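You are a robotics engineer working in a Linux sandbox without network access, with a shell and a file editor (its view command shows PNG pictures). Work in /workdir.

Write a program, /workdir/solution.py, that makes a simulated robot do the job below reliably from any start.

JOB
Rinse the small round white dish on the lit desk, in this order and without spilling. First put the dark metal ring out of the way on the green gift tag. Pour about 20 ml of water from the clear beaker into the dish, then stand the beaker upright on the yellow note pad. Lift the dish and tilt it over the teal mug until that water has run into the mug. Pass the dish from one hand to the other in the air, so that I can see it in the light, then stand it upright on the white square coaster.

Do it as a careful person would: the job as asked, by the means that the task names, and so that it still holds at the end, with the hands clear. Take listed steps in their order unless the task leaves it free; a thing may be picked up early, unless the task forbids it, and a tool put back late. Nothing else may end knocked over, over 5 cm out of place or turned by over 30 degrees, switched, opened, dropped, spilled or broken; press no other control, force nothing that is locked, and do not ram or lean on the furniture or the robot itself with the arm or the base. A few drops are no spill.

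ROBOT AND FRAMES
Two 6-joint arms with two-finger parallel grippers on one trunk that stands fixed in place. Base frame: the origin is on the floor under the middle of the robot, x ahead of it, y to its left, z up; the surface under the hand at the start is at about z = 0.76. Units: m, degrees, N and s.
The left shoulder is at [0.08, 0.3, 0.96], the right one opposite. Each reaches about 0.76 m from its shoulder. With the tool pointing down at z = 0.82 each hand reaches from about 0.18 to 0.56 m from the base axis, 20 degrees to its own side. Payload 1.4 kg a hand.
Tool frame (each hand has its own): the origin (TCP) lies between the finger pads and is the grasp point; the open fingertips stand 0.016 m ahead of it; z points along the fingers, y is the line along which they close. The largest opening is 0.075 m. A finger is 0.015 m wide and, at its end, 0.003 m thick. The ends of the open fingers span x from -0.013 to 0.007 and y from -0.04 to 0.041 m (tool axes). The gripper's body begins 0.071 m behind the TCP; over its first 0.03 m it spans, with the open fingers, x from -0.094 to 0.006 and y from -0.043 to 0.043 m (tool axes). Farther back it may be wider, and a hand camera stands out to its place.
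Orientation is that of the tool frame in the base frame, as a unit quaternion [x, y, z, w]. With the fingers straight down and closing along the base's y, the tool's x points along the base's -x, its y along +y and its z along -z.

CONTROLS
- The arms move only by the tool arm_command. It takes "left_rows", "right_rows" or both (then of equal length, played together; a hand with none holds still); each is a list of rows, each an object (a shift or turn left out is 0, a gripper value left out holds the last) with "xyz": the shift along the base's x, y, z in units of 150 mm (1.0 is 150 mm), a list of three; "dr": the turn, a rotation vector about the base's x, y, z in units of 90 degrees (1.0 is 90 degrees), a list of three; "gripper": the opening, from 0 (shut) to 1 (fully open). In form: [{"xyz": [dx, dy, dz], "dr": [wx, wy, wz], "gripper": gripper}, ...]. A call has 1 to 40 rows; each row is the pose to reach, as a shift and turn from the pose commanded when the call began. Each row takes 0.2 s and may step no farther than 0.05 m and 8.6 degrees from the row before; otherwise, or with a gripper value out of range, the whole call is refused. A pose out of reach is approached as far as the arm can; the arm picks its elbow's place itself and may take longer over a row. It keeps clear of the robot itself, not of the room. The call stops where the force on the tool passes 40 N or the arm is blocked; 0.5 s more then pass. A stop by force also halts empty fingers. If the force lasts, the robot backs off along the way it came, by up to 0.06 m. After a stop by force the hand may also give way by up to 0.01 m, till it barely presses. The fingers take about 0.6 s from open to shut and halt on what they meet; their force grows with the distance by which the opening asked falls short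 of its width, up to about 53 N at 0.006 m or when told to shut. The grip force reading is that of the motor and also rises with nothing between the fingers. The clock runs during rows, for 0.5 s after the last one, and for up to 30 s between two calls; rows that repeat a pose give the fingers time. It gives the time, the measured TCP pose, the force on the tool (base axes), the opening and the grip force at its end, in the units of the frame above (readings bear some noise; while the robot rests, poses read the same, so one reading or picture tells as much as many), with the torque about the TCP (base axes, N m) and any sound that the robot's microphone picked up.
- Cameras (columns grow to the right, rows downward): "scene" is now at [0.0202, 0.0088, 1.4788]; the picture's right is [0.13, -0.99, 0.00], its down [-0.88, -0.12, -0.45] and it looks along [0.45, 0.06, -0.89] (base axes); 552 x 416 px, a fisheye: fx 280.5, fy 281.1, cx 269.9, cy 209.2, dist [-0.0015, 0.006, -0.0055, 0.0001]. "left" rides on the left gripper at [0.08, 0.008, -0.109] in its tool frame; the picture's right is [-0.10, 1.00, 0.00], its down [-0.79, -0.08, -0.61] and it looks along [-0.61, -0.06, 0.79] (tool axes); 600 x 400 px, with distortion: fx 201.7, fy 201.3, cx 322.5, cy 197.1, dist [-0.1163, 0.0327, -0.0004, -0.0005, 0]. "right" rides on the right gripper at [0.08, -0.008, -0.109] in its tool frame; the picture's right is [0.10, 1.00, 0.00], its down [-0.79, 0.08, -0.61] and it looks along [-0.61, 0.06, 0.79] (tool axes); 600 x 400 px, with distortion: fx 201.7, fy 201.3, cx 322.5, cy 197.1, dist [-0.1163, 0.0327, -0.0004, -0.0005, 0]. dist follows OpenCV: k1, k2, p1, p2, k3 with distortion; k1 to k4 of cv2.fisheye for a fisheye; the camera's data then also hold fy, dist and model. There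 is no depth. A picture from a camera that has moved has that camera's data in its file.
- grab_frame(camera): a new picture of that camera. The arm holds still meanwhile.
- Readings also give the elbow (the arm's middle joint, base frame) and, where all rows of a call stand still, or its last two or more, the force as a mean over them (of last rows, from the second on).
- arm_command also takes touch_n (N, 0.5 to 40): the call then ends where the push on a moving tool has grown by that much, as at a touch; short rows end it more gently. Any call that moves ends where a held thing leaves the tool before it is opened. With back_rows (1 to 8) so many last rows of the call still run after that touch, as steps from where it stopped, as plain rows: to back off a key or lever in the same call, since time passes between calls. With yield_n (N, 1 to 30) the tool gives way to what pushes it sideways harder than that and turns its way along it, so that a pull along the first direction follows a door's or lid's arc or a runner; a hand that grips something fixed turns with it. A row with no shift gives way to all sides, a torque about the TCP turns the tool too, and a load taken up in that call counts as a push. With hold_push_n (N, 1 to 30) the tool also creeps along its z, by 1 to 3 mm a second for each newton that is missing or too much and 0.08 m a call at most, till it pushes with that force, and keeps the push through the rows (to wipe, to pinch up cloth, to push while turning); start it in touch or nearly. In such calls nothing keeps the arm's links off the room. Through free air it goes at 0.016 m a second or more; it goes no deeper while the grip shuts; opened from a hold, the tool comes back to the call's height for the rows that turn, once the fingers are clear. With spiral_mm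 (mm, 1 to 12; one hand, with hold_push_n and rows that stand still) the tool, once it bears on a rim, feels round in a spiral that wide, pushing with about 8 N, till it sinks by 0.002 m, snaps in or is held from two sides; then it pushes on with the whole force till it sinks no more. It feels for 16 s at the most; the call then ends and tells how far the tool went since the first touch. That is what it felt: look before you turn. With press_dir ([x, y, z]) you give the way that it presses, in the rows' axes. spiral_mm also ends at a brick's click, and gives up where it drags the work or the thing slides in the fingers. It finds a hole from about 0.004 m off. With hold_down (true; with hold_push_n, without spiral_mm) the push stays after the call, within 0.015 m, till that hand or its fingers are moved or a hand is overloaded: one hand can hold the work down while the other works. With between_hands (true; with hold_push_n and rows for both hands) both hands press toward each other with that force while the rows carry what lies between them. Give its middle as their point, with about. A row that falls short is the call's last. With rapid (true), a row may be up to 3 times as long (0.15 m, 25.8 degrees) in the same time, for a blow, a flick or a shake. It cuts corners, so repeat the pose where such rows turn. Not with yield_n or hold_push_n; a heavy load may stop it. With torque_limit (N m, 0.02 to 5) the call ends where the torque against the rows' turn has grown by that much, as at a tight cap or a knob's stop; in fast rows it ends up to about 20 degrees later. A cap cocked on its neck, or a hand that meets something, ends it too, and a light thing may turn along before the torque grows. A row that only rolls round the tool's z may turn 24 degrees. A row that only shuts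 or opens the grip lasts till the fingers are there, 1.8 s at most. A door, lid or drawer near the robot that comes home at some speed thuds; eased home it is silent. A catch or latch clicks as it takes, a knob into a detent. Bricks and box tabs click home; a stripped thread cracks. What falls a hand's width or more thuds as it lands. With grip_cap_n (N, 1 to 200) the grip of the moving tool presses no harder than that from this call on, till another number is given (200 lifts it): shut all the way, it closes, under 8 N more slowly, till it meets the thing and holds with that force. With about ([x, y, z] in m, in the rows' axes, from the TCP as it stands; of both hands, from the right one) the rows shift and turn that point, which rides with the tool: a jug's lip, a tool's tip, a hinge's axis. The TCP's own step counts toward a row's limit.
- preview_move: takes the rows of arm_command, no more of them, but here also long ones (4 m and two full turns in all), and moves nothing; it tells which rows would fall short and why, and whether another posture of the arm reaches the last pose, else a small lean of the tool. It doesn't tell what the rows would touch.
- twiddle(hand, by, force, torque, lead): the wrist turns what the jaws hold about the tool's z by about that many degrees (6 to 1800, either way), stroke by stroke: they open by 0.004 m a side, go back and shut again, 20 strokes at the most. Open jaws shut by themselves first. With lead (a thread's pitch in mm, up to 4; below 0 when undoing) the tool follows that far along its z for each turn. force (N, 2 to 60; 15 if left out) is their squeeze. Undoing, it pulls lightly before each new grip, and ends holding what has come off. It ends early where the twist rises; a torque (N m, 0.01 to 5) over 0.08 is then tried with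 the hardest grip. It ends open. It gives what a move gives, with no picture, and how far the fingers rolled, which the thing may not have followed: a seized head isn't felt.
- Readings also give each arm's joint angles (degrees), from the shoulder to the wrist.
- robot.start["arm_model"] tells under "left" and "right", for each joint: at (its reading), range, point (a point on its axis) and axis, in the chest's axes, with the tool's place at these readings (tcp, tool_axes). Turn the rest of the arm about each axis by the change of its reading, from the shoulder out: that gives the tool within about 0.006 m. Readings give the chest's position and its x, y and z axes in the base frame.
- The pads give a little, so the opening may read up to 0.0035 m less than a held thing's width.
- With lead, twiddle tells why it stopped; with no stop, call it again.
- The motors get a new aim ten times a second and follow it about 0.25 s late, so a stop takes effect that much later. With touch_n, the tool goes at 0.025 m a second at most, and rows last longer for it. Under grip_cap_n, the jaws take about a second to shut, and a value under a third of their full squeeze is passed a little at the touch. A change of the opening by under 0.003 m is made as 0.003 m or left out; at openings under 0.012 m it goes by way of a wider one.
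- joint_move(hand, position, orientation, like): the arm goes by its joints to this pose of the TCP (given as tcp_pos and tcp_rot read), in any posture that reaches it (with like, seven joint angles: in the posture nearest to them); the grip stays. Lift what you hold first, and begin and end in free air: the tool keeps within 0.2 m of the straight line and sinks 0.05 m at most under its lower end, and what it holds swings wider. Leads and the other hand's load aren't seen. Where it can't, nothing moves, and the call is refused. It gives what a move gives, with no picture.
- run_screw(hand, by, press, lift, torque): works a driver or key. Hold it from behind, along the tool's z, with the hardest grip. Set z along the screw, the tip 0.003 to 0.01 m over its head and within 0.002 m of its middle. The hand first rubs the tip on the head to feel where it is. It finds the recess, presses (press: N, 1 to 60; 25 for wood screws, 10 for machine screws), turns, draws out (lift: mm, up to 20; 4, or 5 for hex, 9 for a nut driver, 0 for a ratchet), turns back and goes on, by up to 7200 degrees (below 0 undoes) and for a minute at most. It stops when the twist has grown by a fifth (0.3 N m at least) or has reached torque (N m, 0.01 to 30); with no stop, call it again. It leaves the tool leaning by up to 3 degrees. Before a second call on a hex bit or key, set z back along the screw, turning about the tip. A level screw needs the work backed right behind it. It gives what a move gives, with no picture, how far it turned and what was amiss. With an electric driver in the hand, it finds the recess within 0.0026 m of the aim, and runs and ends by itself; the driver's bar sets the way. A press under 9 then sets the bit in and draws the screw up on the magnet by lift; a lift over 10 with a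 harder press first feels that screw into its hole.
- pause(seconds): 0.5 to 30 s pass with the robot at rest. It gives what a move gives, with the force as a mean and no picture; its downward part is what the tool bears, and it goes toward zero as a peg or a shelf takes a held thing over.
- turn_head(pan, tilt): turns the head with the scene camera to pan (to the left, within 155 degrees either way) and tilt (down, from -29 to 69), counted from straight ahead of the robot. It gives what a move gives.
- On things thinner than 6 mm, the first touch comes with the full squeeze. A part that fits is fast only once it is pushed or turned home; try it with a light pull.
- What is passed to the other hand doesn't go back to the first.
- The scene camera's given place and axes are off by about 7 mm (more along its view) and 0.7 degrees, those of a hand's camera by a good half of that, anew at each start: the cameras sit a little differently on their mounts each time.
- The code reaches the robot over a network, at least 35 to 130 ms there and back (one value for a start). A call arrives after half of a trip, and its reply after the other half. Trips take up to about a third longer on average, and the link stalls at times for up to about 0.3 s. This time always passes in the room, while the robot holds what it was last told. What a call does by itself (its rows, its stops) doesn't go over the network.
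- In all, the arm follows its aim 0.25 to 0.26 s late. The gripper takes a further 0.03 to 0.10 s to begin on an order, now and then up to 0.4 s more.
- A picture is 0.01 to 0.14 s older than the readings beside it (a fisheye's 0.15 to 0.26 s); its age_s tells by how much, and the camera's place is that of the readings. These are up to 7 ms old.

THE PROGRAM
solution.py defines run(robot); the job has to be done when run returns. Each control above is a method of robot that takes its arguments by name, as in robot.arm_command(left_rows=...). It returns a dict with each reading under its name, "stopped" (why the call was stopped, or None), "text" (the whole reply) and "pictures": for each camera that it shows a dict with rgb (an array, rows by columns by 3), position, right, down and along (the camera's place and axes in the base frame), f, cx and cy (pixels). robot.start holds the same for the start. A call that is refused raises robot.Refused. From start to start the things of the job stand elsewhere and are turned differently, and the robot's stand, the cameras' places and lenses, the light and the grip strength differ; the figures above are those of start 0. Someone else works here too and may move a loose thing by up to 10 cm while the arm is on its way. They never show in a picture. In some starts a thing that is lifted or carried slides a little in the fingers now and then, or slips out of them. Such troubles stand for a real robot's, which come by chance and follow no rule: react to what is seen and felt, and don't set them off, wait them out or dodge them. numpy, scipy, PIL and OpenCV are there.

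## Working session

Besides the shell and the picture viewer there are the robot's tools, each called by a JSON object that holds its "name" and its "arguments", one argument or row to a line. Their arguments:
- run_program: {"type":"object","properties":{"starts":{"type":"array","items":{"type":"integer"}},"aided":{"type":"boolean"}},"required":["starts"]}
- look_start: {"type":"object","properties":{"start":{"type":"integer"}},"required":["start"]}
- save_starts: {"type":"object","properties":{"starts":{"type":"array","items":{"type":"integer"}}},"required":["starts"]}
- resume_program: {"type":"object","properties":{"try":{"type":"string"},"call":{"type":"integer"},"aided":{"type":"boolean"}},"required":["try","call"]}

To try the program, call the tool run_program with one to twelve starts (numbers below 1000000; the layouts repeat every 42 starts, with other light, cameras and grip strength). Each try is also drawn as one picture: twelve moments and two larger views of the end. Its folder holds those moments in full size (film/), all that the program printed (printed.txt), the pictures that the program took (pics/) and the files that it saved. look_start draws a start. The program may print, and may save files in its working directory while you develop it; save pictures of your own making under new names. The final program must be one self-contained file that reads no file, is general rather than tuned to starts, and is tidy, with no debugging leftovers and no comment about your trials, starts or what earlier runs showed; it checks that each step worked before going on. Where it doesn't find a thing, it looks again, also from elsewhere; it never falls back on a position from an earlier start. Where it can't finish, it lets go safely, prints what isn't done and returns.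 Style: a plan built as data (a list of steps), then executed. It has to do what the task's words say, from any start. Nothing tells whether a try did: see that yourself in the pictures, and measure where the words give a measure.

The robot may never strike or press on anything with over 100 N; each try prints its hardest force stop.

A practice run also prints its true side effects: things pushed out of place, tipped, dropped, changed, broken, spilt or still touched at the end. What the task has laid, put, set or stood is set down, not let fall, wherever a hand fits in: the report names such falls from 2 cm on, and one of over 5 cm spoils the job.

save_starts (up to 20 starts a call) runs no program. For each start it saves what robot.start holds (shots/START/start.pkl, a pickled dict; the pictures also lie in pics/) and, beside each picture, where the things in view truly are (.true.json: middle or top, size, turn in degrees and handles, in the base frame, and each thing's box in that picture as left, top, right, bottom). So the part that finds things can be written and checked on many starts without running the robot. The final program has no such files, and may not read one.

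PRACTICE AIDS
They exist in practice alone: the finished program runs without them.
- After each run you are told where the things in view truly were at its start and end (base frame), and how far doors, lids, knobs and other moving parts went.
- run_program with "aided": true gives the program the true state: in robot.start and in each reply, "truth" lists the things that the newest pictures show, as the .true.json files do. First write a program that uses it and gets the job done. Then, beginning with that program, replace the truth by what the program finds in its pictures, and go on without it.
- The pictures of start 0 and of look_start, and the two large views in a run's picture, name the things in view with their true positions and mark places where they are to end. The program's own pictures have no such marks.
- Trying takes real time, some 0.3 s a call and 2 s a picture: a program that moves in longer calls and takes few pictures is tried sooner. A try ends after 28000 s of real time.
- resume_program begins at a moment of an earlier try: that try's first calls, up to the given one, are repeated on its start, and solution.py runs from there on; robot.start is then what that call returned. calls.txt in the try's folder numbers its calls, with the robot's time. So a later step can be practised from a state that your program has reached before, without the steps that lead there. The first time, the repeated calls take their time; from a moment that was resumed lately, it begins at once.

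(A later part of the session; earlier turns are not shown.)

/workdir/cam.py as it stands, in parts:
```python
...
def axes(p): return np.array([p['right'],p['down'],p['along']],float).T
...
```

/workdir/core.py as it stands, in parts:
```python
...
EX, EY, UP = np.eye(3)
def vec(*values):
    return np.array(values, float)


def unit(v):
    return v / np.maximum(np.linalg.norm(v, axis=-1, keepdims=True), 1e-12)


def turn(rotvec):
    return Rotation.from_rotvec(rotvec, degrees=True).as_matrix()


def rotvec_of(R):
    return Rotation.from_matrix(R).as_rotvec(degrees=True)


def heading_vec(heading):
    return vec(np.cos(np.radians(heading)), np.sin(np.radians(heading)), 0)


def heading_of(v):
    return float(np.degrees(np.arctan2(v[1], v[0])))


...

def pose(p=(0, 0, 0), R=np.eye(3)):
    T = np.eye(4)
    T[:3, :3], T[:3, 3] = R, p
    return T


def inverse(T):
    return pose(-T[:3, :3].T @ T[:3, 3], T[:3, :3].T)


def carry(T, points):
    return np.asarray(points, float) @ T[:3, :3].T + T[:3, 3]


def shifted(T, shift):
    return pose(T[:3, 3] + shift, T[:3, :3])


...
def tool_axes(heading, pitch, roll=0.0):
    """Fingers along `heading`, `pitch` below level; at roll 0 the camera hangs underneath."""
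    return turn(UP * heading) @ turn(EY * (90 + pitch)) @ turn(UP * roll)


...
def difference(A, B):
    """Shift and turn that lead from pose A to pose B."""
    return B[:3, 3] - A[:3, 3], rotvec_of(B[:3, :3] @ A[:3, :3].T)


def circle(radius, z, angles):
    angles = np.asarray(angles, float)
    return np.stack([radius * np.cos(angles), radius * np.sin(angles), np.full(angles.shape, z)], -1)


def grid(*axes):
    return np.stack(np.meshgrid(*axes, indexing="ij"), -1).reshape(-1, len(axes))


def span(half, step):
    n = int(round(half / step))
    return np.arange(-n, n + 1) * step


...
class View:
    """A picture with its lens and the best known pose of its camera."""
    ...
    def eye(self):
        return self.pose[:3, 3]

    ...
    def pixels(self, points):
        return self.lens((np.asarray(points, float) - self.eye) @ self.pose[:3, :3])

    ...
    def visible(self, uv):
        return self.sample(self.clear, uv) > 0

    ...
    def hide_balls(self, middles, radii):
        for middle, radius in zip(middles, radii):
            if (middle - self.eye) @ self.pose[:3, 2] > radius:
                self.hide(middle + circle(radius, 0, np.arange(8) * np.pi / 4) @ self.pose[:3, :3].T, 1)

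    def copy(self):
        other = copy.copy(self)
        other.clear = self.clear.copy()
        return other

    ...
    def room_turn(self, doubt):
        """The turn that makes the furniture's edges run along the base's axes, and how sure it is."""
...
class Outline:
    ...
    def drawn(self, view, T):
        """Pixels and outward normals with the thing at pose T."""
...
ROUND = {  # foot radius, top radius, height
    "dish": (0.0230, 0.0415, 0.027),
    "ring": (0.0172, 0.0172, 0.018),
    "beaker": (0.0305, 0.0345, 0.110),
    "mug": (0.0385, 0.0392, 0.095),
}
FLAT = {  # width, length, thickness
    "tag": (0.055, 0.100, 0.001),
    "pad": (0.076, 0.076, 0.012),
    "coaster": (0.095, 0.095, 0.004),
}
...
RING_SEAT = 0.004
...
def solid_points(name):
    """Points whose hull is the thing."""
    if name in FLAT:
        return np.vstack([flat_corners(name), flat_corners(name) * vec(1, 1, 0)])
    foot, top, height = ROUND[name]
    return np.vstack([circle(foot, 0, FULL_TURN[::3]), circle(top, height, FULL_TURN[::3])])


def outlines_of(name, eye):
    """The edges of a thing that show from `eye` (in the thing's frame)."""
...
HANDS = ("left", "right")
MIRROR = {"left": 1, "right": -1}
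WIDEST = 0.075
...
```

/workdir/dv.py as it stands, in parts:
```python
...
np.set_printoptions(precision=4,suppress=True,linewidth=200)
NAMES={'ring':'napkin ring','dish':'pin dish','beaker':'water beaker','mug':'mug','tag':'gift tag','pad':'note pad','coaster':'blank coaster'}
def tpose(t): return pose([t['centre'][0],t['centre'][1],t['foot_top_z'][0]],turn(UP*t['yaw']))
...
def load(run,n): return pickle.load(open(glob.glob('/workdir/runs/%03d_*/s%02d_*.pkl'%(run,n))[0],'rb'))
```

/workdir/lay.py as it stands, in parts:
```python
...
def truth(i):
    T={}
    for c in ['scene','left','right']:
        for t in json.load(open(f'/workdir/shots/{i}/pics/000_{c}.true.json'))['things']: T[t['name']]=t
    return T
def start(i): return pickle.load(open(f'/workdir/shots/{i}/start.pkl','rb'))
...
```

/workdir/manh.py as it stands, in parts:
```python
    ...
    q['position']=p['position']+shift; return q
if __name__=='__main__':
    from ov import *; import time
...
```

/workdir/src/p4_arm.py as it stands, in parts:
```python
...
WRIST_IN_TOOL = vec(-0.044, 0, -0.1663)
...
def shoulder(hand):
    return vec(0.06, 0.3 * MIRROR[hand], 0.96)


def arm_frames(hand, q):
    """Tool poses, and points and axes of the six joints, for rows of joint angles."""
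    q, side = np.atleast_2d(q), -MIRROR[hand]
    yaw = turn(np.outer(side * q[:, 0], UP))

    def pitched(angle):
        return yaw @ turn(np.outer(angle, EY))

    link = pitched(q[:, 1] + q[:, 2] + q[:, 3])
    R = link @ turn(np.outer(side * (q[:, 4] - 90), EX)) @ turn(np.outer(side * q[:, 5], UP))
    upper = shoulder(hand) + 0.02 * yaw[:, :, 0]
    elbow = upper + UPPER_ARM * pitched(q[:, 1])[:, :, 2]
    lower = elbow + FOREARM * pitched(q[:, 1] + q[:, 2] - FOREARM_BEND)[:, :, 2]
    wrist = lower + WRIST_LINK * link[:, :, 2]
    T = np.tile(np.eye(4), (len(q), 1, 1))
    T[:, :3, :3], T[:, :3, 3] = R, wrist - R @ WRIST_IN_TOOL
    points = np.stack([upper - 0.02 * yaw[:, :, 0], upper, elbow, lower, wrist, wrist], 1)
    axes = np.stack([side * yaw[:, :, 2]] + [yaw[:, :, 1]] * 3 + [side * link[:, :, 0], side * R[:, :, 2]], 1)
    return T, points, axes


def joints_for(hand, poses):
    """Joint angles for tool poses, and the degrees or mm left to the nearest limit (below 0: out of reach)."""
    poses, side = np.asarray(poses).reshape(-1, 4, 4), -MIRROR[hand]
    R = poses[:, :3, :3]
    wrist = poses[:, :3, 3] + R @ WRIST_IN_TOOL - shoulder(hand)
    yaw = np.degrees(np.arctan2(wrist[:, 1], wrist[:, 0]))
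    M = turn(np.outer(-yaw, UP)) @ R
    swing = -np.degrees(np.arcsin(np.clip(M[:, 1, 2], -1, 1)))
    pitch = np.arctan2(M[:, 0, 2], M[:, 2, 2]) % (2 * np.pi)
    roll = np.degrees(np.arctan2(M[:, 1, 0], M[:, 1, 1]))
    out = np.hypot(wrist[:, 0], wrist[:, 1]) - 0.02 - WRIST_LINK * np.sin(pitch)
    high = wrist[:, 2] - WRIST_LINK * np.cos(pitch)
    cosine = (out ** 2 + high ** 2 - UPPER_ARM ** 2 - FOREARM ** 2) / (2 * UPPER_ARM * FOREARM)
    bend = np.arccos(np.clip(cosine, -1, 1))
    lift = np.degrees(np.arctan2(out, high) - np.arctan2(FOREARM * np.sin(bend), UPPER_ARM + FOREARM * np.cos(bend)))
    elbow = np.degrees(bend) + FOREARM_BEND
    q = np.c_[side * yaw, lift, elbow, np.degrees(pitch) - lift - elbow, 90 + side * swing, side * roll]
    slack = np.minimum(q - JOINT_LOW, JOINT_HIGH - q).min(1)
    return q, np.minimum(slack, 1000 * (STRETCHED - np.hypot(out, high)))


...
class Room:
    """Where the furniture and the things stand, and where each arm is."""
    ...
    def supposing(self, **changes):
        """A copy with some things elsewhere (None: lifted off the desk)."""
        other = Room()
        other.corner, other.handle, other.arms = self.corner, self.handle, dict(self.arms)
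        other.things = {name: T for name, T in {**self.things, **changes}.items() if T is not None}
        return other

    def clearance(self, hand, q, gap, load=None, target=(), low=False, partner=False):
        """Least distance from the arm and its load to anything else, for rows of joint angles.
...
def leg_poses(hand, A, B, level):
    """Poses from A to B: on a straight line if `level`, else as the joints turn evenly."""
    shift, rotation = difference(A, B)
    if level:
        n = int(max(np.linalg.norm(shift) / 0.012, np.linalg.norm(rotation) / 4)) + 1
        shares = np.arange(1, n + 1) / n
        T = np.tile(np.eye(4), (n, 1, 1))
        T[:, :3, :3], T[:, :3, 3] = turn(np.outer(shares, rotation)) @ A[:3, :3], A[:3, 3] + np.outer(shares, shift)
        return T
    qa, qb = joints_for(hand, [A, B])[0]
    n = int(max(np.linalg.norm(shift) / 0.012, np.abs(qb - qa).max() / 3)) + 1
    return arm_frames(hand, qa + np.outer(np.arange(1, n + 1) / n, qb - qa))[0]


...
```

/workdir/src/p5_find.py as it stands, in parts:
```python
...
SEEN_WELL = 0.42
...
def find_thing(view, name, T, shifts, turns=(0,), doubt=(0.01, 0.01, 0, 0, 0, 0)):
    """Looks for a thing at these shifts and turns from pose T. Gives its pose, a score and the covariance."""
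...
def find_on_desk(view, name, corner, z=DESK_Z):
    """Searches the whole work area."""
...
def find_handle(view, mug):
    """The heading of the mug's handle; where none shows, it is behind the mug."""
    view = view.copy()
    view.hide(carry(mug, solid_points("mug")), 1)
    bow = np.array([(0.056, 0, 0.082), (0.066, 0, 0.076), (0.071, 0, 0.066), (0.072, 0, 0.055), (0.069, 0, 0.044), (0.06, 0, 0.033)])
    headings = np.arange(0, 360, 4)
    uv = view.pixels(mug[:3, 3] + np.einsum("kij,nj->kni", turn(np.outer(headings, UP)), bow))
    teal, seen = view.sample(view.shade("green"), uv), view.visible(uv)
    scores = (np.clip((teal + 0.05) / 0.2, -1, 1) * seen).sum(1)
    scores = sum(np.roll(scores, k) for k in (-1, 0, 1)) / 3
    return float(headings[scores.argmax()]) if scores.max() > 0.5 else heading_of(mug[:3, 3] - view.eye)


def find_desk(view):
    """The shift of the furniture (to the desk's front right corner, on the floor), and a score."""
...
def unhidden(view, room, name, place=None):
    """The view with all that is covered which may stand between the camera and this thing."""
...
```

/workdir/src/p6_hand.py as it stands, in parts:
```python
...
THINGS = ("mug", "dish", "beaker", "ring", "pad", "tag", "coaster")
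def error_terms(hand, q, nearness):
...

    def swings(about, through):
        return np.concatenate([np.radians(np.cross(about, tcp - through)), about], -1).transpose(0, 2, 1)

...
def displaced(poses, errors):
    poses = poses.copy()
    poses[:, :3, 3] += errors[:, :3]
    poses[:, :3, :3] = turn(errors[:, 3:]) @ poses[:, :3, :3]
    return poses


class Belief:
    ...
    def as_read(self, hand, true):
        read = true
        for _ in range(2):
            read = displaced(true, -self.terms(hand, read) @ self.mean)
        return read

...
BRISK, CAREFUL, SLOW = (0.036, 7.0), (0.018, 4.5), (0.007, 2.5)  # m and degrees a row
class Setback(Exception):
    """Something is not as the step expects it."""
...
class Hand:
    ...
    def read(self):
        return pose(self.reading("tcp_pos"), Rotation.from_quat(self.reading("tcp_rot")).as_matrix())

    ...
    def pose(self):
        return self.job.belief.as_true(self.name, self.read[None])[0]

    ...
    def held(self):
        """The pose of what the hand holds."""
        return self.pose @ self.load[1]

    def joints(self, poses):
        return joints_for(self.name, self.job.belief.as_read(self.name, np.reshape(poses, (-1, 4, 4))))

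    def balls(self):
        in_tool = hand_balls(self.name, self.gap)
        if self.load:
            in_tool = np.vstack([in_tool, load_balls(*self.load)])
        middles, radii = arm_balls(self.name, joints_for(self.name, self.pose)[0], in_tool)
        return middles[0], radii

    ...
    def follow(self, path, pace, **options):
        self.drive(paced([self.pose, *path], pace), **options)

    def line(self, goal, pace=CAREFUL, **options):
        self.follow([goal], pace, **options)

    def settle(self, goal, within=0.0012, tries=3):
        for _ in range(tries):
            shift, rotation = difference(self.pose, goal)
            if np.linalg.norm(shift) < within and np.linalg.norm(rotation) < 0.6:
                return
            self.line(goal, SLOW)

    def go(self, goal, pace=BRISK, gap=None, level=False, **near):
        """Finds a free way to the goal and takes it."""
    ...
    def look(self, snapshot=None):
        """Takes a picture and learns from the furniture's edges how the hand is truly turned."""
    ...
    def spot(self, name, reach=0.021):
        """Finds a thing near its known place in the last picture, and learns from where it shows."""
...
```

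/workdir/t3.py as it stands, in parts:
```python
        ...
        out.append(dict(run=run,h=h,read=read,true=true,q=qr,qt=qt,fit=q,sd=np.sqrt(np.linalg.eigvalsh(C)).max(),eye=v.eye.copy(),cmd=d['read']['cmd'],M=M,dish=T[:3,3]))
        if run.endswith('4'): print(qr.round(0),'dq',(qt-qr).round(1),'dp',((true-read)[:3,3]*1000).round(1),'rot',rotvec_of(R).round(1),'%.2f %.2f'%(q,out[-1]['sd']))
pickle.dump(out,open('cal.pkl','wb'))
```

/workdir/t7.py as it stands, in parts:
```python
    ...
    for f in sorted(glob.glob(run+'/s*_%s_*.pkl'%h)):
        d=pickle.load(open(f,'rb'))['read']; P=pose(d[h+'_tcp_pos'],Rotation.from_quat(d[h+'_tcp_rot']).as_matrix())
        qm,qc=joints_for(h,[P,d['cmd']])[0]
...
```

```bash
cd /workdir && python3 - <<'E'
p='src/p1_geometry.py'; s=open(p).read()
s=s.replace('''def pose(p=(0, 0, 0), R=np.eye(3)):
    T = np.eye(4)
    T[:3, :3], T[:3, 3] = R, p
    return T
''','''def pose(p=(0, 0, 0), R=np.eye(3)):
    """A pose, or rows of poses from rows of places or axes."""
    T = np.zeros(np.broadcast_shapes(np.shape(p)[:-1], np.shape(R)[:-2]) + (4, 4))
    T[..., :3, :3], T[..., :3, 3], T[..., 3, 3] = R, p, 1
    return T


def about(axis, angle):
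    return turn(np.multiply.outer(angle, axis))
''')
s=s.replace('''    return pose(-T[:3, :3].T @ T[:3, 3], T[:3, :3].T)''','''    return np.linalg.inv(T)''')
s=s.replace('''    return pose(T[:3, 3] + shift, T[:3, :3])''','''    return pose(T[..., :3, 3] + shift, T[..., :3, :3])''')
s=s.replace('''    return turn(UP * heading) @ turn(EY * (90 + pitch)) @ turn(UP * roll)''','''    return about(UP, heading) @ about(EY, 90 + pitch) @ about(UP, roll)''')
s=s.replace('''    return vec(np.cos(np.radians(heading)), np.sin(np.radians(heading)), 0)''','''    return about(UP, heading) @ EX''')
open(p,'w').write(s)
p='src/p4_arm.py'; s=open(p).read()
s=s.replace('''    def pitched(angle):
        return yaw @ turn(np.outer(angle, EY))''','''    def pitched(angle):
        return yaw @ about(EY, angle)''').replace("yaw = turn(np.outer(side * q[:, 0], UP))","yaw = about(UP, side * q[:, 0])").replace("R = link @ turn(np.outer(side * (q[:, 4] - 90), EX)) @ turn(np.outer(side * q[:, 5], UP))","R = link @ about(EX, side * (q[:, 4] - 90)) @ about(UP, side * q[:, 5])")
s=s.replace('''    T = np.tile(np.eye(4), (len(q), 1, 1))
    T[:, :3, :3], T[:, :3, 3] = R, wrist - R @ WRIST_IN_TOOL
''','').replace("    return T, points, axes\n","    return pose(wrist - R @ WRIST_IN_TOOL, R), points, axes\n").replace("M = turn(np.outer(-yaw, UP)) @ R","M = about(UP, -yaw) @ R")
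s=s.replace('''        T = np.tile(np.eye(4), (n, 1, 1))
        T[:, :3, :3], T[:, :3, 3] = turn(np.outer(shares, rotation)) @ A[:3, :3], A[:3, 3] + np.outer(shares, shift)
        return T
''','''        return pose(A[:3, 3] + np.outer(shares, shift), about(rotation, shares) @ A[:3, :3])
''')
open(p,'w').write(s)
p='src/p6_hand.py'; s=open(p).read()
s=s.replace('''    def swings(about, through):
        return np.concatenate([np.radians(np.cross(about, tcp - through)), about], -1).transpose(0, 2, 1)''','''    def swings(lines, through):
        return np.concatenate([np.radians(np.cross(lines, tcp - through)), lines], -1).transpose(0, 2, 1)''')
s=s.replace('''    poses = poses.copy()
    poses[:, :3, 3] += errors[:, :3]
    poses[:, :3, :3] = turn(errors[:, 3:]) @ poses[:, :3, :3]
    return poses
''','''    return pose(poses[:, :3, 3] + errors[:, :3], turn(errors[:, 3:]) @ poses[:, :3, :3])
''')
open(p,'w').write(s)
p='src/p5_find.py'; s=open(p).read()
s=s.replace('turn(np.outer(headings, UP))','about(UP, headings)'); open(p,'w').write(s)
E
cat > src/p7_job.py <<'E'


# ----------------------------------------------------------------------------
# The robot and what it knows of the desk
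# ----------------------------------------------------------------------------

HEAD_AIMS = ((0, 55), (12, 50), (-12, 60))


def parked(name):
    return pose(vec(0.27, 0.36 * MIRROR[name], 0.97), tool_axes(0, 55))


class Job:
    def __init__(self, robot):
        self.robot, self.readings = robot, robot.start
        self.belief, self.room = Belief(), Room()
        self.left, self.right = self.hands = [Hand(self, name) for name in HANDS]
        self.head = None
        self.plans = {}

    def call(self, control, **arguments):
        self.readings = getattr(self.robot, control)(**arguments)
        return self.readings

    def picture(self, camera):
        return View(self.robot.grab_frame(camera=camera)["pictures"][camera])

    def other(self, hand):
        return self.right if hand is self.left else self.left

    def holder(self, name):
        return next((hand for hand in self.hands if hand.load and hand.load[0] == name), None)

    def room_now(self):
        for name, T in self.room.things.items():
            T[:2, 3] = self.belief.mean[self.belief.part[name]]
        self.room.arms = {hand.name: hand.balls() for hand in self.hands}
        return self.room

    def place(self, name):
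        return self.room_now().place(name)

    def put(self, name, T, spread):
        self.room.things[name] = T.copy()
        self.belief.put(name, T[:3, 3], spread)

    def aim_head(self, aim):
        """Turns the head, and sets its camera right by the furniture."""
        self.call("turn_head", pan=aim[0], tilt=aim[1])
        self.call("pause", seconds=0.5)
        self.head = pose(), np.zeros(3)
        view = self.overview()
        R, _ = view.room_turn(1.0)
        view.pose[:3, :3] = R @ view.pose[:3, :3]
        corner, fit = find_desk(view)
        note("desk", corner, "fit %.2f" % fit, rotvec_of(R))  # DEV
        if fit < 0.4:
            return None
        if self.room.corner is None:
            self.room.corner = corner * vec(1, 1, 0)
        self.head = pose(R=R), self.room.corner - corner
        view.pose[:3, 3] += self.head[1]
        return view

    def overview(self):
        view = self.picture("scene")
        view.pose = pose(view.eye + self.head[1], self.head[0][:3, :3] @ view.pose[:3, :3])
        for hand in self.hands:
            view.hide_balls(*hand.balls())
        return view

    def survey(self, view=None):
        """Checks all loose things from the head. Gives the names of those that moved and of those not seen."""
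        view, room, moved, unseen = view or self.overview(), self.room_now(), [], []
        for name in THINGS:
            if self.holder(name):
                continue
            known = room.things.get(name)
            found, score = known, 0.0
            if known is not None:
                part = unhidden(view, room, name, known[:3, 3])
                found, score, _ = find_thing(part, name, known, grid(span(0.012, 0.002), span(0.012, 0.002), [0]))
                if score < SEEN_WELL and part.visible(part.pixels(carry(known, solid_points(name)))).mean() < 0.6:
                    unseen.append(name)
                    continue
            if score < SEEN_WELL:
                found, score = self.search(view, name)
            note("survey", name, "score %.2f" % score, found[:3, 3], "" if known is None else ((found - known)[:2, 3] * 1000).round())  # DEV
            if score < SEEN_WELL:
                unseen.append(name)
            elif known is None or np.linalg.norm((found - known)[:2, 3]) > 0.01:
                self.put(name, found, 0.0025)
                moved.append(name)
                if name == "mug":
                    room.handle = find_handle(view, found)
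        keep("scene", view, list(room.things.items()))  # DEV
        return moved, unseen

    def search(self, view, name):
        room = self.room
        if name == "ring" and "dish" in room.things:
            in_dish = pose(room.place("dish") + RING_SEAT * UP)
            found, score, _ = find_thing(view, name, in_dish, grid(span(0.008, 0.002), span(0.008, 0.002), [0]))
            if score > SEEN_WELL:
                return found, score
        return find_on_desk(unhidden(view, room, name), name, room.corner)[:2]
E
cat > src/p8_plan.py <<'E'


# ----------------------------------------------------------------------------
# Choosing grips. A grip is the tool's pose in the frame of the thing, for a hand heading along x.
# ----------------------------------------------------------------------------

OPENING = {"ring": 0.045, "beaker": WIDEST, "dish": 0.022}
WIDTH = {"ring": 0.0344, "beaker": 0.065, "dish": 0.003}
FINGERTIP = vec(0.006, 0, 0.016)


def strain(hand, room, poses, gap, load=None, **near):
    """How tight each row of poses is for the arm's reach and for the room round it (inf: it won't do)."""
    poses = np.reshape(poses, (len(poses), -1, 4, 4))
    cost = np.full(len(poses), np.inf)
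    rough = np.flatnonzero(joints_for(hand.name, poses)[1].reshape(len(poses), -1).min(1) > -10)
    for rows in np.array_split(rough, len(rough) * poses.shape[1] // 1500 + 1):
        if len(rows):
            slack = hand.joints(poses[rows])[1].reshape(len(rows), -1).min(1)
            free = room.clearance(hand.name, joints_for(hand.name, poses[rows])[0], gap, load, **near).reshape(len(rows), -1).min(1)
            cost[rows] = np.where((slack > 0.5) & (free > 0.001), 6 * np.exp(-np.abs(slack) / 4) + 10 * np.exp(-np.abs(free) / 0.007), np.inf)
    return cost


def least(costs, what):
    if not np.isfinite(costs).any():
        raise Setback(f"there is no room to {what}")
    return int(np.argmin(costs))


def facing(hand, place):
    return heading_of(place - shoulder(hand.name))


def ring_grip(pitch):
    R = tool_axes(0, pitch)
    return pose(vec(-0.002, 0, 0.008) - R @ FINGERTIP, R)


def beaker_grip(pitch, height):
    return pose(vec(0.002, 0, height), tool_axes(0, pitch))


def viewpoint(hand, room, target, swing, pitch, roll):
    """A free pose from which the hand's camera has the target in sight."""
    tries = grid(swing + span(20, 10), pitch + span(10, 10), (0.05, 0.09, 0.13), (0.11, 0.14, 0.17, 0.2))
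    headings = facing(hand, target) + tries[:, 0]
    poses = pose(target - tries[:, 2:3] * heading_vec(headings) + tries[:, 3:] * UP, tool_axes(headings, tries[:, 1], roll))
    costs = 3 * strain(hand, room, poses, WIDEST) + np.abs(tries - (swing, pitch, 0.05, 0.11)) @ (0.02, 0.02, 4, 6)
    return poses[least(costs, "look")]


def approach_of(name, grasp):
    """The poses on the way in: where the first and the last look are taken, and the grasp."""
    if name == "ring":
        backs = (0.075 * UP - 0.02 * grasp[..., :3, 2], 0.025 * UP)
    elif name == "beaker":
        level = unit(grasp[..., :3, 2] * vec(1, 1, 0))
        backs = (0.02 * UP - 0.085 * level, 0.005 * UP - 0.055 * level)
    else:
        backs = (0.05 * UP - 0.04 * grasp[..., :3, 2], -0.03 * grasp[..., :3, 2])
    return np.stack([shifted(grasp, back) for back in backs] + [grasp], -3)


def best_pick(hand, room, name, grip):
    """The cost and the heading of the best way to take a thing with this grip."""
    place = room.place(name)
    swings = span(75, 5)
    headings = facing(hand, place) + swings - heading_of(grip[:3, 2])
    poses = approach_of(name, pose(place, about(UP, headings)) @ grip)
    costs = strain(hand, room, poses, OPENING[name], target=(name, "dish") if name == "ring" else (name,), low=True) + (swings / 50) ** 2
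    return costs.min(), headings[costs.argmin()]


def spots_on(room, support, name):
    """Places on a flat support where the thing stands wholly on it, and what each costs."""
    width, length, thickness = FLAT[support]
    spare = np.maximum(vec(width, length) / 2 - ROUND[name][0] - 0.003, 0.001)
    offsets = grid(*[np.linspace(-1, 1, 5 if s > 0.01 else 3) * s for s in spare], [0])
    return carry(room.things[support], offsets + thickness * UP), (np.linalg.norm(offsets, axis=1) / 0.016) ** 2


def best_set_down(hand, room, name, in_tool, support, leans=(0,)):
    """The cost and the thing's pose (from the support's middle) of the best way to stand it there."""
    places, off_middle = spots_on(room, support, name)
    grip = inverse(in_tool)
    tries = grid(np.arange(len(places)), span(48, 6), leans)
    spots = tries[:, 0].astype(int)
    headings = facing(hand, places[0]) + tries[:, 1]
    edge = ROUND[name][0] * EX
    things = (pose(places[spots], about(UP, headings)) @ pose(-edge, about(EY, -tries[:, 2])) @ pose(edge)
              @ pose(R=about(UP, -heading_of(grip[:3, 2]))))
    poses = np.stack([shifted(things @ grip, rise * UP) for rise in (0, 0.035)], 1)
    costs = off_middle[spots] + (tries[:, 1] / 50) ** 2 + (tries[:, 2] / 7) ** 2
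    near = dict(target=(support,), low=True)
    middle = off_middle[spots] == 0
    costs[middle] += strain(hand, room, poses[middle], OPENING[name], (name, in_tool), **near)
    rest = ~middle & (costs < costs[middle].min())
    costs[~middle & ~rest] = np.inf
    if rest.any():
        costs[rest] += strain(hand, room, poses[rest], OPENING[name], (name, in_tool), **near)
    return costs.min(), shifted(things[costs.argmin()], -room.place(support))


def plan_ring(job):
    room, options = job.room_now(), []
    for hand, pitch in itertools.product(job.hands, (39, 42, 46, 52)):
        free = room.supposing()
        free.arms = {}
        grip = ring_grip(pitch)
        pick, heading = best_pick(hand, free, "ring", grip)
        put, _ = best_set_down(hand, free.supposing(ring=None), "ring", inverse(grip), "tag")
        options.append((pick + put + ((pitch - 48) / 12) ** 2, hand, pose(R=about(UP, heading)) @ grip))
        note("plan ring", hand.name, pitch, "%.2f %.2f" % (pick, put), heading)  # DEV
    return options[least([o[0] for o in options], "take the ring to the tag")][1:]


def plan_beaker(job):
    room, options = job.room_now(), []
    for hand, pitch, height in itertools.product(job.hands[:1], (28, 33, 38), (0.055, 0.065)):
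        free = room.supposing()
        free.arms = {}
        grip = beaker_grip(pitch, height)
        pick, heading = best_pick(hand, free, "beaker", grip)
        put, _ = best_set_down(hand, free.supposing(beaker=None), "beaker", inverse(grip), "pad")
        options.append((pick + put + ((pitch - 28) / 12) ** 2 + 30 * (height - 0.055), hand, pose(R=about(UP, heading)) @ grip))
        note("plan beaker", hand.name, pitch, height, "%.2f %.2f" % (pick, put), heading)  # DEV
    return options[least([o[0] for o in options], "take the beaker to the pad")][1:]
E
cat > src/p9_steps.py <<'E'


# ----------------------------------------------------------------------------
# The steps
# ----------------------------------------------------------------------------

PLANNERS = {"ring": plan_ring, "beaker": plan_beaker}
FIRST_LOOKS = ((0, 72, 0), (20, 50, 55), (-15, 60, -55))  # swing, pitch and roll


def park(hand):
    if np.linalg.norm(difference(hand.pose, parked(hand.name))[0]) > 0.03:
        hand.go(parked(hand.name))


def find_everything(job):
    if job.room.corner is None:
        for hand in job.hands:
            hand.follow(leg_poses(hand.name, hand.pose, parked(hand.name), False), BRISK)
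    for aim in HEAD_AIMS:
        view = job.aim_head(aim)
        if view is not None:
            job.survey(view)
        if all(name in job.room.things or job.holder(name) for name in THINGS):
            return
    raise Setback("not found: " + ", ".join(name for name in THINGS if name not in job.room.things))


def calibrate(job, name):
    hand = job.hands[HANDS.index(name)]
    snapshots = []
    for swing, pitch, roll in FIRST_LOOKS:
        hand.go(viewpoint(hand, job.room_now(), job.place("dish"), swing * MIRROR[name], pitch, roll), gap=WIDEST)
        snapshots.append(hand.snapshot())
    if hand.calibrate([view for view, _ in snapshots]) < SEEN_WELL:
        raise Setback(f"the {name} camera doesn't show the fingers")
    for snapshot in snapshots:
        hand.look(snapshot)
        hand.spot("dish", 0.036)
    park(hand)


def sight(hand, name):
    """Looks for a thing with a hand, and makes sure that it is still about where the plan has it."""
    job = hand.job
    before = job.place(name)
    hand.look()
    if name == "ring" and np.linalg.norm((job.place("dish") - before)[:2]) < 0.02:
        hand.spot("dish")
    if not hand.spot(name) or np.linalg.norm(job.place(name) - before) > 0.015:
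        raise Setback(f"the {name} is not where it was")


def take(job, name):
    hand, grip = PLANNERS[name](job)
    park(job.other(hand))

    def way_in():
        return approach_of(name, pose(job.place(name)) @ grip)

    hand.go(way_in()[0], gap=OPENING[name])
    sight(hand, name)
    hand.line(way_in()[1])
    sight(hand, name)
    hand.settle(way_in()[1], 0.002, 1)
    hand.line(way_in()[2], SLOW)
    hand.settle(way_in()[2])
    hand.look(); hand.spot(name)  # DEV
    hand.grip(0)
    if abs(hand.gap - WIDTH[name]) > 0.005:
        hand.grip(OPENING[name])
        hand.line(way_in()[0])
        raise Setback(f"the fingers missed the {name}")
    in_tool = inverse(hand.pose) @ pose(job.place(name))
    hand.load = name, in_tool
    del job.room.things[name]
    hand.line(shifted(hand.pose, 0.04 * UP), SLOW)
    hand.look(); keep("held", hand.view, [(name, hand.held)], hand)  # DEV


def set_down(job, name, support):
    hand = job.holder(name)
    cost, thing = best_set_down(hand, job.room_now(), name, hand.load[1], support)
    least([cost], f"stand the {name} on the {support}")

    def above(rise):
        return shifted(thing, job.place(support) + rise * UP) @ inverse(hand.load[1])

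    hand.go(above(0.04), CAREFUL, level=True)
    sight(hand, support)
    hand.line(above(0.008), SLOW)
    hand.settle(above(0.008))
    hand.look(); hand.spot(support); keep("held", hand.view, [(name, hand.held)], hand)  # DEV
    hand.line(above(-0.002), SLOW, learn=False)
    hand.look(); keep("held", hand.view, [(name, hand.held)], hand)  # DEV
    stood = pose(hand.held[:3, 3] * vec(1, 1, 0) + (job.place(support)[2] + FLAT[support][2]) * UP)
    hand.grip(OPENING[name])
    hand.load = None
    job.put(name, stood, 0.003)
    hand.follow(approach_of(name, hand.pose)[1::-1], CAREFUL)
    hand.look(); hand.spot(name)  # DEV
E
cat > devlog.py <<'E'
import numpy as np, cv2, pickle, os, time
np.set_printoptions(precision=4,suppress=True,linewidth=220)
class D: f=None; n=0; quiet=False; job=None; t0=time.time()
def note(*a):
    if D.quiet: return
    if D.f is None: D.f=open('log.txt','w')
    print(*a,file=D.f,flush=True)
def show_off(A,B):
    import core
    s,r=core.difference(B,A); return (s*1000).round(1),r.round(1)
def keep(tag,view,items,hand=None,extra=None):
    if D.quiet: return
    import core
    D.n+=1; name='k%03d_%s'%(D.n,tag); im=view.rgb[:,:,::-1].copy(); s=2
    e=cv2.morphologyEx(view.clear,cv2.MORPH_GRADIENT,np.ones((2,2),np.uint8))>0; im[e]=(255,120,0)
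    b=cv2.resize(im,None,fx=s,fy=s,interpolation=cv2.INTER_CUBIC)
    for it in items:
        n,T=it[:2]; col=it[2] if len(it)>2 else (255,0,255)
        for o in (core.outlines_of(n,core.carry(core.inverse(T),view.eye)) if isinstance(n,str) else n):
            for u in o.drawn(view,T)[0]: cv2.circle(b,tuple(int(c) for c in np.clip((u+.5)*s*8,-1e5,1e5)),9,col,-1,cv2.LINE_AA,3)
    if hand is not None: b=b[::-1,::-1]
    cv2.imwrite(name+'.jpg',b,[cv2.IMWRITE_JPEG_QUALITY,90])
    v=view.copy(); v._shades={}; v.log=None
    pickle.dump(dict(view=v.__dict__,items=[i[:2] for i in items if isinstance(i[0],str)],extra=extra,hand=None if hand is None else dict(name=hand.name,pose=hand.pose,mount=hand.mount,gap=hand.gap,load=hand.load,things=dict(hand.job.room.things))),open(name+'.pkl','wb'))
    note('  >',name)
E
cat > build.sh <<'E'
#!/bin/bash
cd /workdir; (echo "from devlog import note, keep, show_off  # DEV"; cat src/p*.py) > core.py
E
./build.sh; cat > offl.py <<'E'
from dv import *
import devlog, time
from types import SimpleNamespace as NS
def mock(i,rng=None):
    s=start(i); T=truth(i); job=Job(NS(start=s)); D=tpose(T['pin dish'])[:3,3]; job.room.corner=D-[.073,.228,.76]; job.room.corner[2]=0
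    job.readings=dict(s)
    for h in job.hands: setpose(job,h,parked(h.name))
    for n in THINGS:
        P=tpose(T[NAMES[n]])
        if n=='mug': P[:3,3]=carry(P,[-.019,0,0]); job.room.handle=T['mug']['yaw']
        if n in ROUND: P=pose(P[:3,3])
        job.put(n,P,.002)
    return job
def setpose(job,h,P):
    P=job.belief.as_read(h.name,P[None])[0]; job.readings[h.name+'_tcp_pos']=P[:3,3]; job.readings[h.name+'_tcp_rot']=Rotation.from_matrix(P[:3,:3]).as_quat()
if __name__=='__main__':
  for i in range(30):
    job=mock(i); L=[]; core.note=lambda *a:L.append(a); t=time.time(); out='%2d'%i
    for pl,n,sup in((plan_ring,'ring','tag'),(plan_beaker,'beaker','pad')):
        try:
            h,g=pl(job); c,th=best_set_down(h,job.room_now().supposing(**{n:None}),n,inverse(g),sup); g0=pose(R=about(UP,-heading_of(g[:3,2])))@g
            out+=' | %s %-5s pitch %2.0f z %.3f head %4.0f pick %.2f put %.2f off %4.1f head %4.0f'%(n,h.name,-np.degrees(np.arcsin(g[2,2])),g[2,3],heading_of(g[:3,2]),best_pick(h,job.room,n,g0)[0],c,np.hypot(*th[:2,3])*1000,heading_of((th@g)[:3,2]))
            job.put(n,pose(job.place(sup)+th[:3,3]),.002)
        except Setback as e: out+=' | '+str(e)
    print(out,'%.1fs'%(time.time()-t))
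E
python3 offl.py
```

```text
 0 | ring left  pitch 46 z 0.024 head  -28 pick 0.04 put 1.56 off  7.3 head   -0 | beaker left  pitch 28 z 0.065 head   -3 pick 1.06 put 0.09 off  0.0 head   -9 0.4s
 1 | ring left  pitch 42 z 0.023 head   12 pick 1.20 put 1.09 off  7.3 head  -20 | beaker left  pitch 28 z 0.065 head   -8 pick 1.07 put 0.07 off  0.0 head  -21 0.4s
 2 | ring right pitch 52 z 0.024 head   39 pick 0.02 put 0.21 off  0.0 head   33 | beaker left  pitch 28 z 0.065 head   -3 pick 1.06 put 0.09 off  0.0 head   -9 0.4s
 3 | ring right pitch 46 z 0.024 head   38 pick 0.03 put 0.22 off  0.0 head   38 | beaker left  pitch 28 z 0.065 head   -2 pick 1.20 put 0.09 off  0.0 head  -20 0.4s
 4 | ring left  pitch 46 z 0.024 head  -28 pick 0.04 put 0.91 off  7.3 head   -9 | beaker left  pitch 28 z 0.065 head   -3 pick 1.06 put 0.07 off  0.0 head  -18 0.3s
 5 | ring left  pitch 46 z 0.024 head    3 pick 1.06 put 0.19 off  0.0 head  -25 | beaker left  pitch 28 z 0.065 head    0 pick 1.22 put 0.07 off  0.0 head  -25 0.3s
 6 | ring right pitch 42 z 0.023 head   29 pick 0.03 put 2.08 off 16.6 head   33 | beaker left  pitch 28 z 0.065 head  -29 pick 0.91 put 0.15 off  0.0 head  -13 0.4s
 7 | ring left  pitch 46 z 0.024 head  -32 pick 0.07 put 0.25 off  0.0 head  -32 | beaker left  pitch 28 z 0.065 head   10 pick 1.30 put 0.07 off  0.0 head  -23 0.4s
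 8 | ring left  pitch 52 z 0.024 head  -37 pick 0.08 put 0.27 off  0.0 head  -31 | beaker left  pitch 28 z 0.065 head   -2 pick 1.20 put 0.13 off  0.0 head  -10 0.5s
 9 | ring right pitch 46 z 0.024 head   43 pick 0.36 put 1.00 off  0.0 head   73 | beaker left  pitch 28 z 0.065 head  -13 pick 1.16 put 0.13 off  0.0 head  -10 0.5s
10 | ring left  pitch 46 z 0.024 head    7 pick 2.82 put 0.98 off  7.3 head  -19 | beaker left  pitch 28 z 0.065 head  -29 pick 0.91 put 0.07 off  0.0 head  -23 0.4s
11 | ring left  pitch 42 z 0.023 head  -28 pick 0.05 put 6.17 off 30.7 head  -23 | beaker left  pitch 28 z 0.065 head   -3 pick 1.06 put 0.09 off  0.0 head   -9 0.3s
12 | ring right pitch 46 z 0.024 head   43 pick 0.27 put 0.46 off  7.3 head   29 | beaker left  pitch 28 z 0.065 head  -60 pick 1.12 put 0.20 off  0.0 head   -9 0.5s
13 | ring left  pitch 46 z 0.024 head  -32 pick 0.07 put 0.57 off  0.0 head  -10 | beaker left  pitch 28 z 0.065 head   10 pick 1.30 put 0.09 off  0.0 head  -10 0.4s
14 | ring right pitch 39 z 0.023 head   14 pick 0.56 put 4.23 off 16.6 head   23 | beaker left  pitch 28 z 0.065 head  -35 pick 0.91 put 0.07 off  0.0 head  -28 0.3s
15 | ring right pitch 42 z 0.023 head   19 pick 1.77 put 1.25 off  7.3 head   24 | beaker left  pitch 28 z 0.065 head  -30 pick 0.92 put 0.13 off  0.0 head   -8 0.3s
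16 | ring right pitch 46 z 0.024 head    3 pick 1.83 put 0.55 off  0.0 head   59 | beaker left  pitch 28 z 0.065 head    3 pick 1.31 put 0.09 off  0.0 head  -10 0.4s
17 | ring right pitch 52 z 0.024 head   29 pick 0.02 put 0.20 off  0.0 head   33 | beaker left  pitch 28 z 0.065 head  -29 pick 0.91 put 0.15 off  0.0 head  -13 0.5s
18 | ring right pitch 42 z 0.023 head   34 pick 0.10 put 2.31 off 16.6 head   22 | beaker left  pitch 28 z 0.065 head  -16 pick 1.08 put 0.13 off  0.0 head   -8 0.3s
19 | ring right pitch 46 z 0.024 head   34 pick 0.15 put 0.24 off  0.0 head   33 | beaker left  pitch 28 z 0.065 head  -20 pick 1.05 put 0.13 off  0.0 head   -8 0.4s
20 | ring left  pitch 46 z 0.024 head  -28 pick 0.04 put 0.62 off  0.0 head  -28 | beaker left  pitch 28 z 0.065 head   -3 pick 1.06 put 0.09 off  0.0 head   -9 0.4s
21 | ring left  pitch 46 z 0.024 head  -28 pick 0.04 put 0.98 off  7.3 head   -5 | beaker left  pitch 28 z 0.065 head   -3 pick 1.06 put 0.09 off  0.0 head   -9 0.5s
22 | ring left  pitch 52 z 0.024 head  -33 pick 0.06 put 1.05 off  0.0 head    2 | beaker left  pitch 28 z 0.065 head  -24 pick 0.96 put 5.83 off  6.4 head   12 0.6s
23 | ring left  pitch 52 z 0.024 head    8 pick 1.23 put 0.31 off  0.0 head   -2 | beaker left  pitch 28 z 0.065 head  -64 pick 1.42 put 0.07 off  0.0 head  -20 0.4s
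24 | ring left  pitch 46 z 0.024 head   18 pick 3.07 put 0.93 off  0.0 head    6 | beaker left  pitch 28 z 0.065 head  -14 pick 1.17 put 0.07 off  0.0 head  -30 0.4s
25 | ring left  pitch 46 z 0.024 head   13 pick 1.55 put 0.49 off  0.0 head  -27 | beaker left  pitch 28 z 0.065 head    3 pick 1.31 put 0.07 off  0.0 head  -23 0.3s
26 | ring right pitch 42 z 0.023 head   34 pick 0.06 put 1.16 off  0.0 head   39 | beaker left  pitch 28 z 0.065 head  -28 pick 0.94 put 0.13 off  0.0 head   -8 0.5s
27 | ring right pitch 46 z 0.024 head   53 pick 0.31 put 0.59 off  7.3 head   36 | beaker left  pitch 28 z 0.065 head  -13 pick 1.14 put 0.09 off  0.0 head  -19 0.4s
28 | ring left  pitch 46 z 0.024 head  -32 pick 0.09 put 0.99 off  7.3 head   13 | beaker left  pitch 28 z 0.065 head   -2 pick 1.20 put 0.13 off  0.0 head  -10 0.4s
29 | ring right pitch 46 z 0.024 head   31 pick 0.02 put 0.76 off  7.3 head   41 | beaker left  pitch 28 z 0.065 head  -21 pick 0.89 put 0.09 off  0.0 head  -12 0.4s
```

```bash
cd /workdir && cat > devrun.py <<'E'
import pickle, traceback, time, numpy as np
import core, devlog
from devlog import note
class Proxy:
    def __init__(s,r): s._r=r; s.start=r.start; s.Refused=r.Refused; s.calls=0
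    def __getattr__(s,n):
        f=getattr(s._r,n)
        def g(**k):
            s.calls+=1; r=f(**k)
            if r.get('stopped') or r.get('sound'): note('!!',n,r.get('stopped'),r.get('sound'),r.get('text','')[:300].replace('\n',' / '))
            return r
        return g
def dump(job,tag):
    r=job.robot; job.robot=None; rd=job.readings; job.readings={k:v for k,v in rd.items() if k!='pictures'}
    vs=[getattr(h,'view',None) for h in job.hands]
    for h in job.hands: h.view=None
    pickle.dump(job,open('state_%s.pkl'%tag,'wb')); job.robot=r
    for h,v in zip(job.hands,vs): h.view=v
    note('== state',tag,'after call',r.calls,'real %.0fs'%(time.time()-devlog.D.t0))
def begin(robot,state=None):
    p=Proxy(robot)
    if state is None: return core.Job(p)
    job=pickle.load(open(state,'rb')); job.robot=p
    return job
def play(job,steps):
    for i,(f,*a) in enumerate(steps):
        note('=====',f.__name__,*a)
        try: f(job,*a)
        except Exception: note(traceback.format_exc()); print('failed in',f.__name__,a); return False
        dump(job,f.__name__+''.join('_'+str(x) for x in a))
    return True
E
cat > solution.py <<'E'
import sys; sys.path.insert(0,'/workdir')
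from devrun import *
from core import *
def run(robot):
    job=begin(robot)
    play(job,[(find_everything,),(calibrate,'left'),(calibrate,'right'),(take,'ring'),(set_down,'ring','tag'),(take,'beaker')])
E
```

```text
(no output)
```

{"name": "run_program", "arguments": {
  "starts": [2]
}}

```text
start 2: the program ran to its end; ended at 101 s after 56 calls; force stops 0; side effects: beaker is still touched; picture: runs/006_start2/film.png
truly, at the start (base frame, m): napkin ring middle [0.47, 0.03, 0.773], turned -90.0 degrees; gift tag middle [0.575, 0.047, 0.761], turned -19.0 degrees; water beaker middle [0.47, 0.17, 0.815], turned -90.0 degrees; pin dish middle [0.47, 0.03, 0.773], turned -90.0 degrees; note pad middle [0.565, 0.165, 0.766], turned -90.0 degrees; mug middle [0.52, -0.139, 0.807], turned 113.0 degrees; blank coaster middle [0.681, -0.097, 0.762], turned 6.0 degrees; bookplate middle [0.55, -0.4, 0.761], turned -94.0 degrees; copy paper stack middle [0.587, 0.36, 0.776], turned -90.0 degrees; stapler head middle [0.518, -0.54, 0.808], turned to -0.0 degrees (shut 0.0, open 12.0); desk light switch middle [0.638, -0.158, 0.866], slid to 0.012 (shut 0.0, open 0.012); stapler middle [0.52, -0.54, 0.78], turned -90.0 degrees; desk top drawer middle [0.597, 0.223, 0.663], slid to 0.0 (shut 0.0, open 0.368); printer test page button middle [0.68, 0.465, 0.912], slid to -0.0 (shut 0.0, open 0.002); printer power button middle [0.68, 0.495, 0.912], slid to -0.0 (shut 0.0, open 0.002); printer middle [0.661, 0.36, 0.834], turned -90.0 degrees
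truly, at the end (base frame, m): napkin ring middle [0.576, 0.047, 0.77], turned -87.0 degrees; gift tag middle [0.575, 0.047, 0.761], turned -19.0 degrees; water beaker middle [0.459, 0.174, 0.837], turned -90.0 degrees; pin dish middle [0.466, 0.031, 0.773], turned -90.0 degrees; note pad middle [0.565, 0.165, 0.766], turned -90.0 degrees; mug middle [0.52, -0.139, 0.807], turned 113.0 degrees; blank coaster middle [0.681, -0.097, 0.762], turned 6.0 degrees; desk top drawer middle [0.597, 0.223, 0.663], slid to 0.0 (shut 0.0, open 0.368); copy paper stack middle [0.587, 0.36, 0.776], turned -90.0 degrees; printer middle [0.661, 0.36, 0.834], turned -90.0 degrees; stapler head middle [0.518, -0.54, 0.808], turned to -0.0 degrees (shut 0.0, open 12.0); bookplate middle [0.55, -0.4, 0.761], turned -94.0 degrees; printer test page button middle [0.68, 0.465, 0.912], slid to -0.0 (shut 0.0, open 0.002); desk middle drawer middle [0.593, 0.223, 0.502], slid to 0.0 (shut 0.0, open 0.368); desk light switch middle [0.638, -0.158, 0.866], slid to 0.012 (shut 0.0, open 0.012); stapler middle [0.52, -0.54, 0.78], turned -90.0 degrees
truly, parts that move: stapler head turns from 0 (shut) to 12 (open) degrees: -0 at the start, -0 to -0 on the way, -0 at the end; desk light switch slides from 0 (shut) to 12 (open) mm: 12 at the start, 12 to 12 on the way, 12 at the end; desk top drawer slides from 0 (shut) to 368 (open) mm: 0 at the start, 0 to 0 on the way, 0 at the end; printer test page button slides from 0 (shut) to 2 (open) mm: -0 at the start, -0 to -0 on the way, -0 at the end; printer power button slides from 0 (shut) to 2 (open) mm: -0 at the start, -0 to -0 on the way, -0 at the end; hole punch lever turns from 0 (shut) to 32 (open) degrees: -0 at the start, -0 to -0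 on the way, -0 at the end; hole punch ram slides from 0 (shut) to 16 (open) mm: -0 at the start, -0 to -0 on the way, -0 at the end; desk middle drawer slides from 0 (shut) to 368 (open) mm: 0 at the start, 0 to 0 on the way, 0 at the end
```

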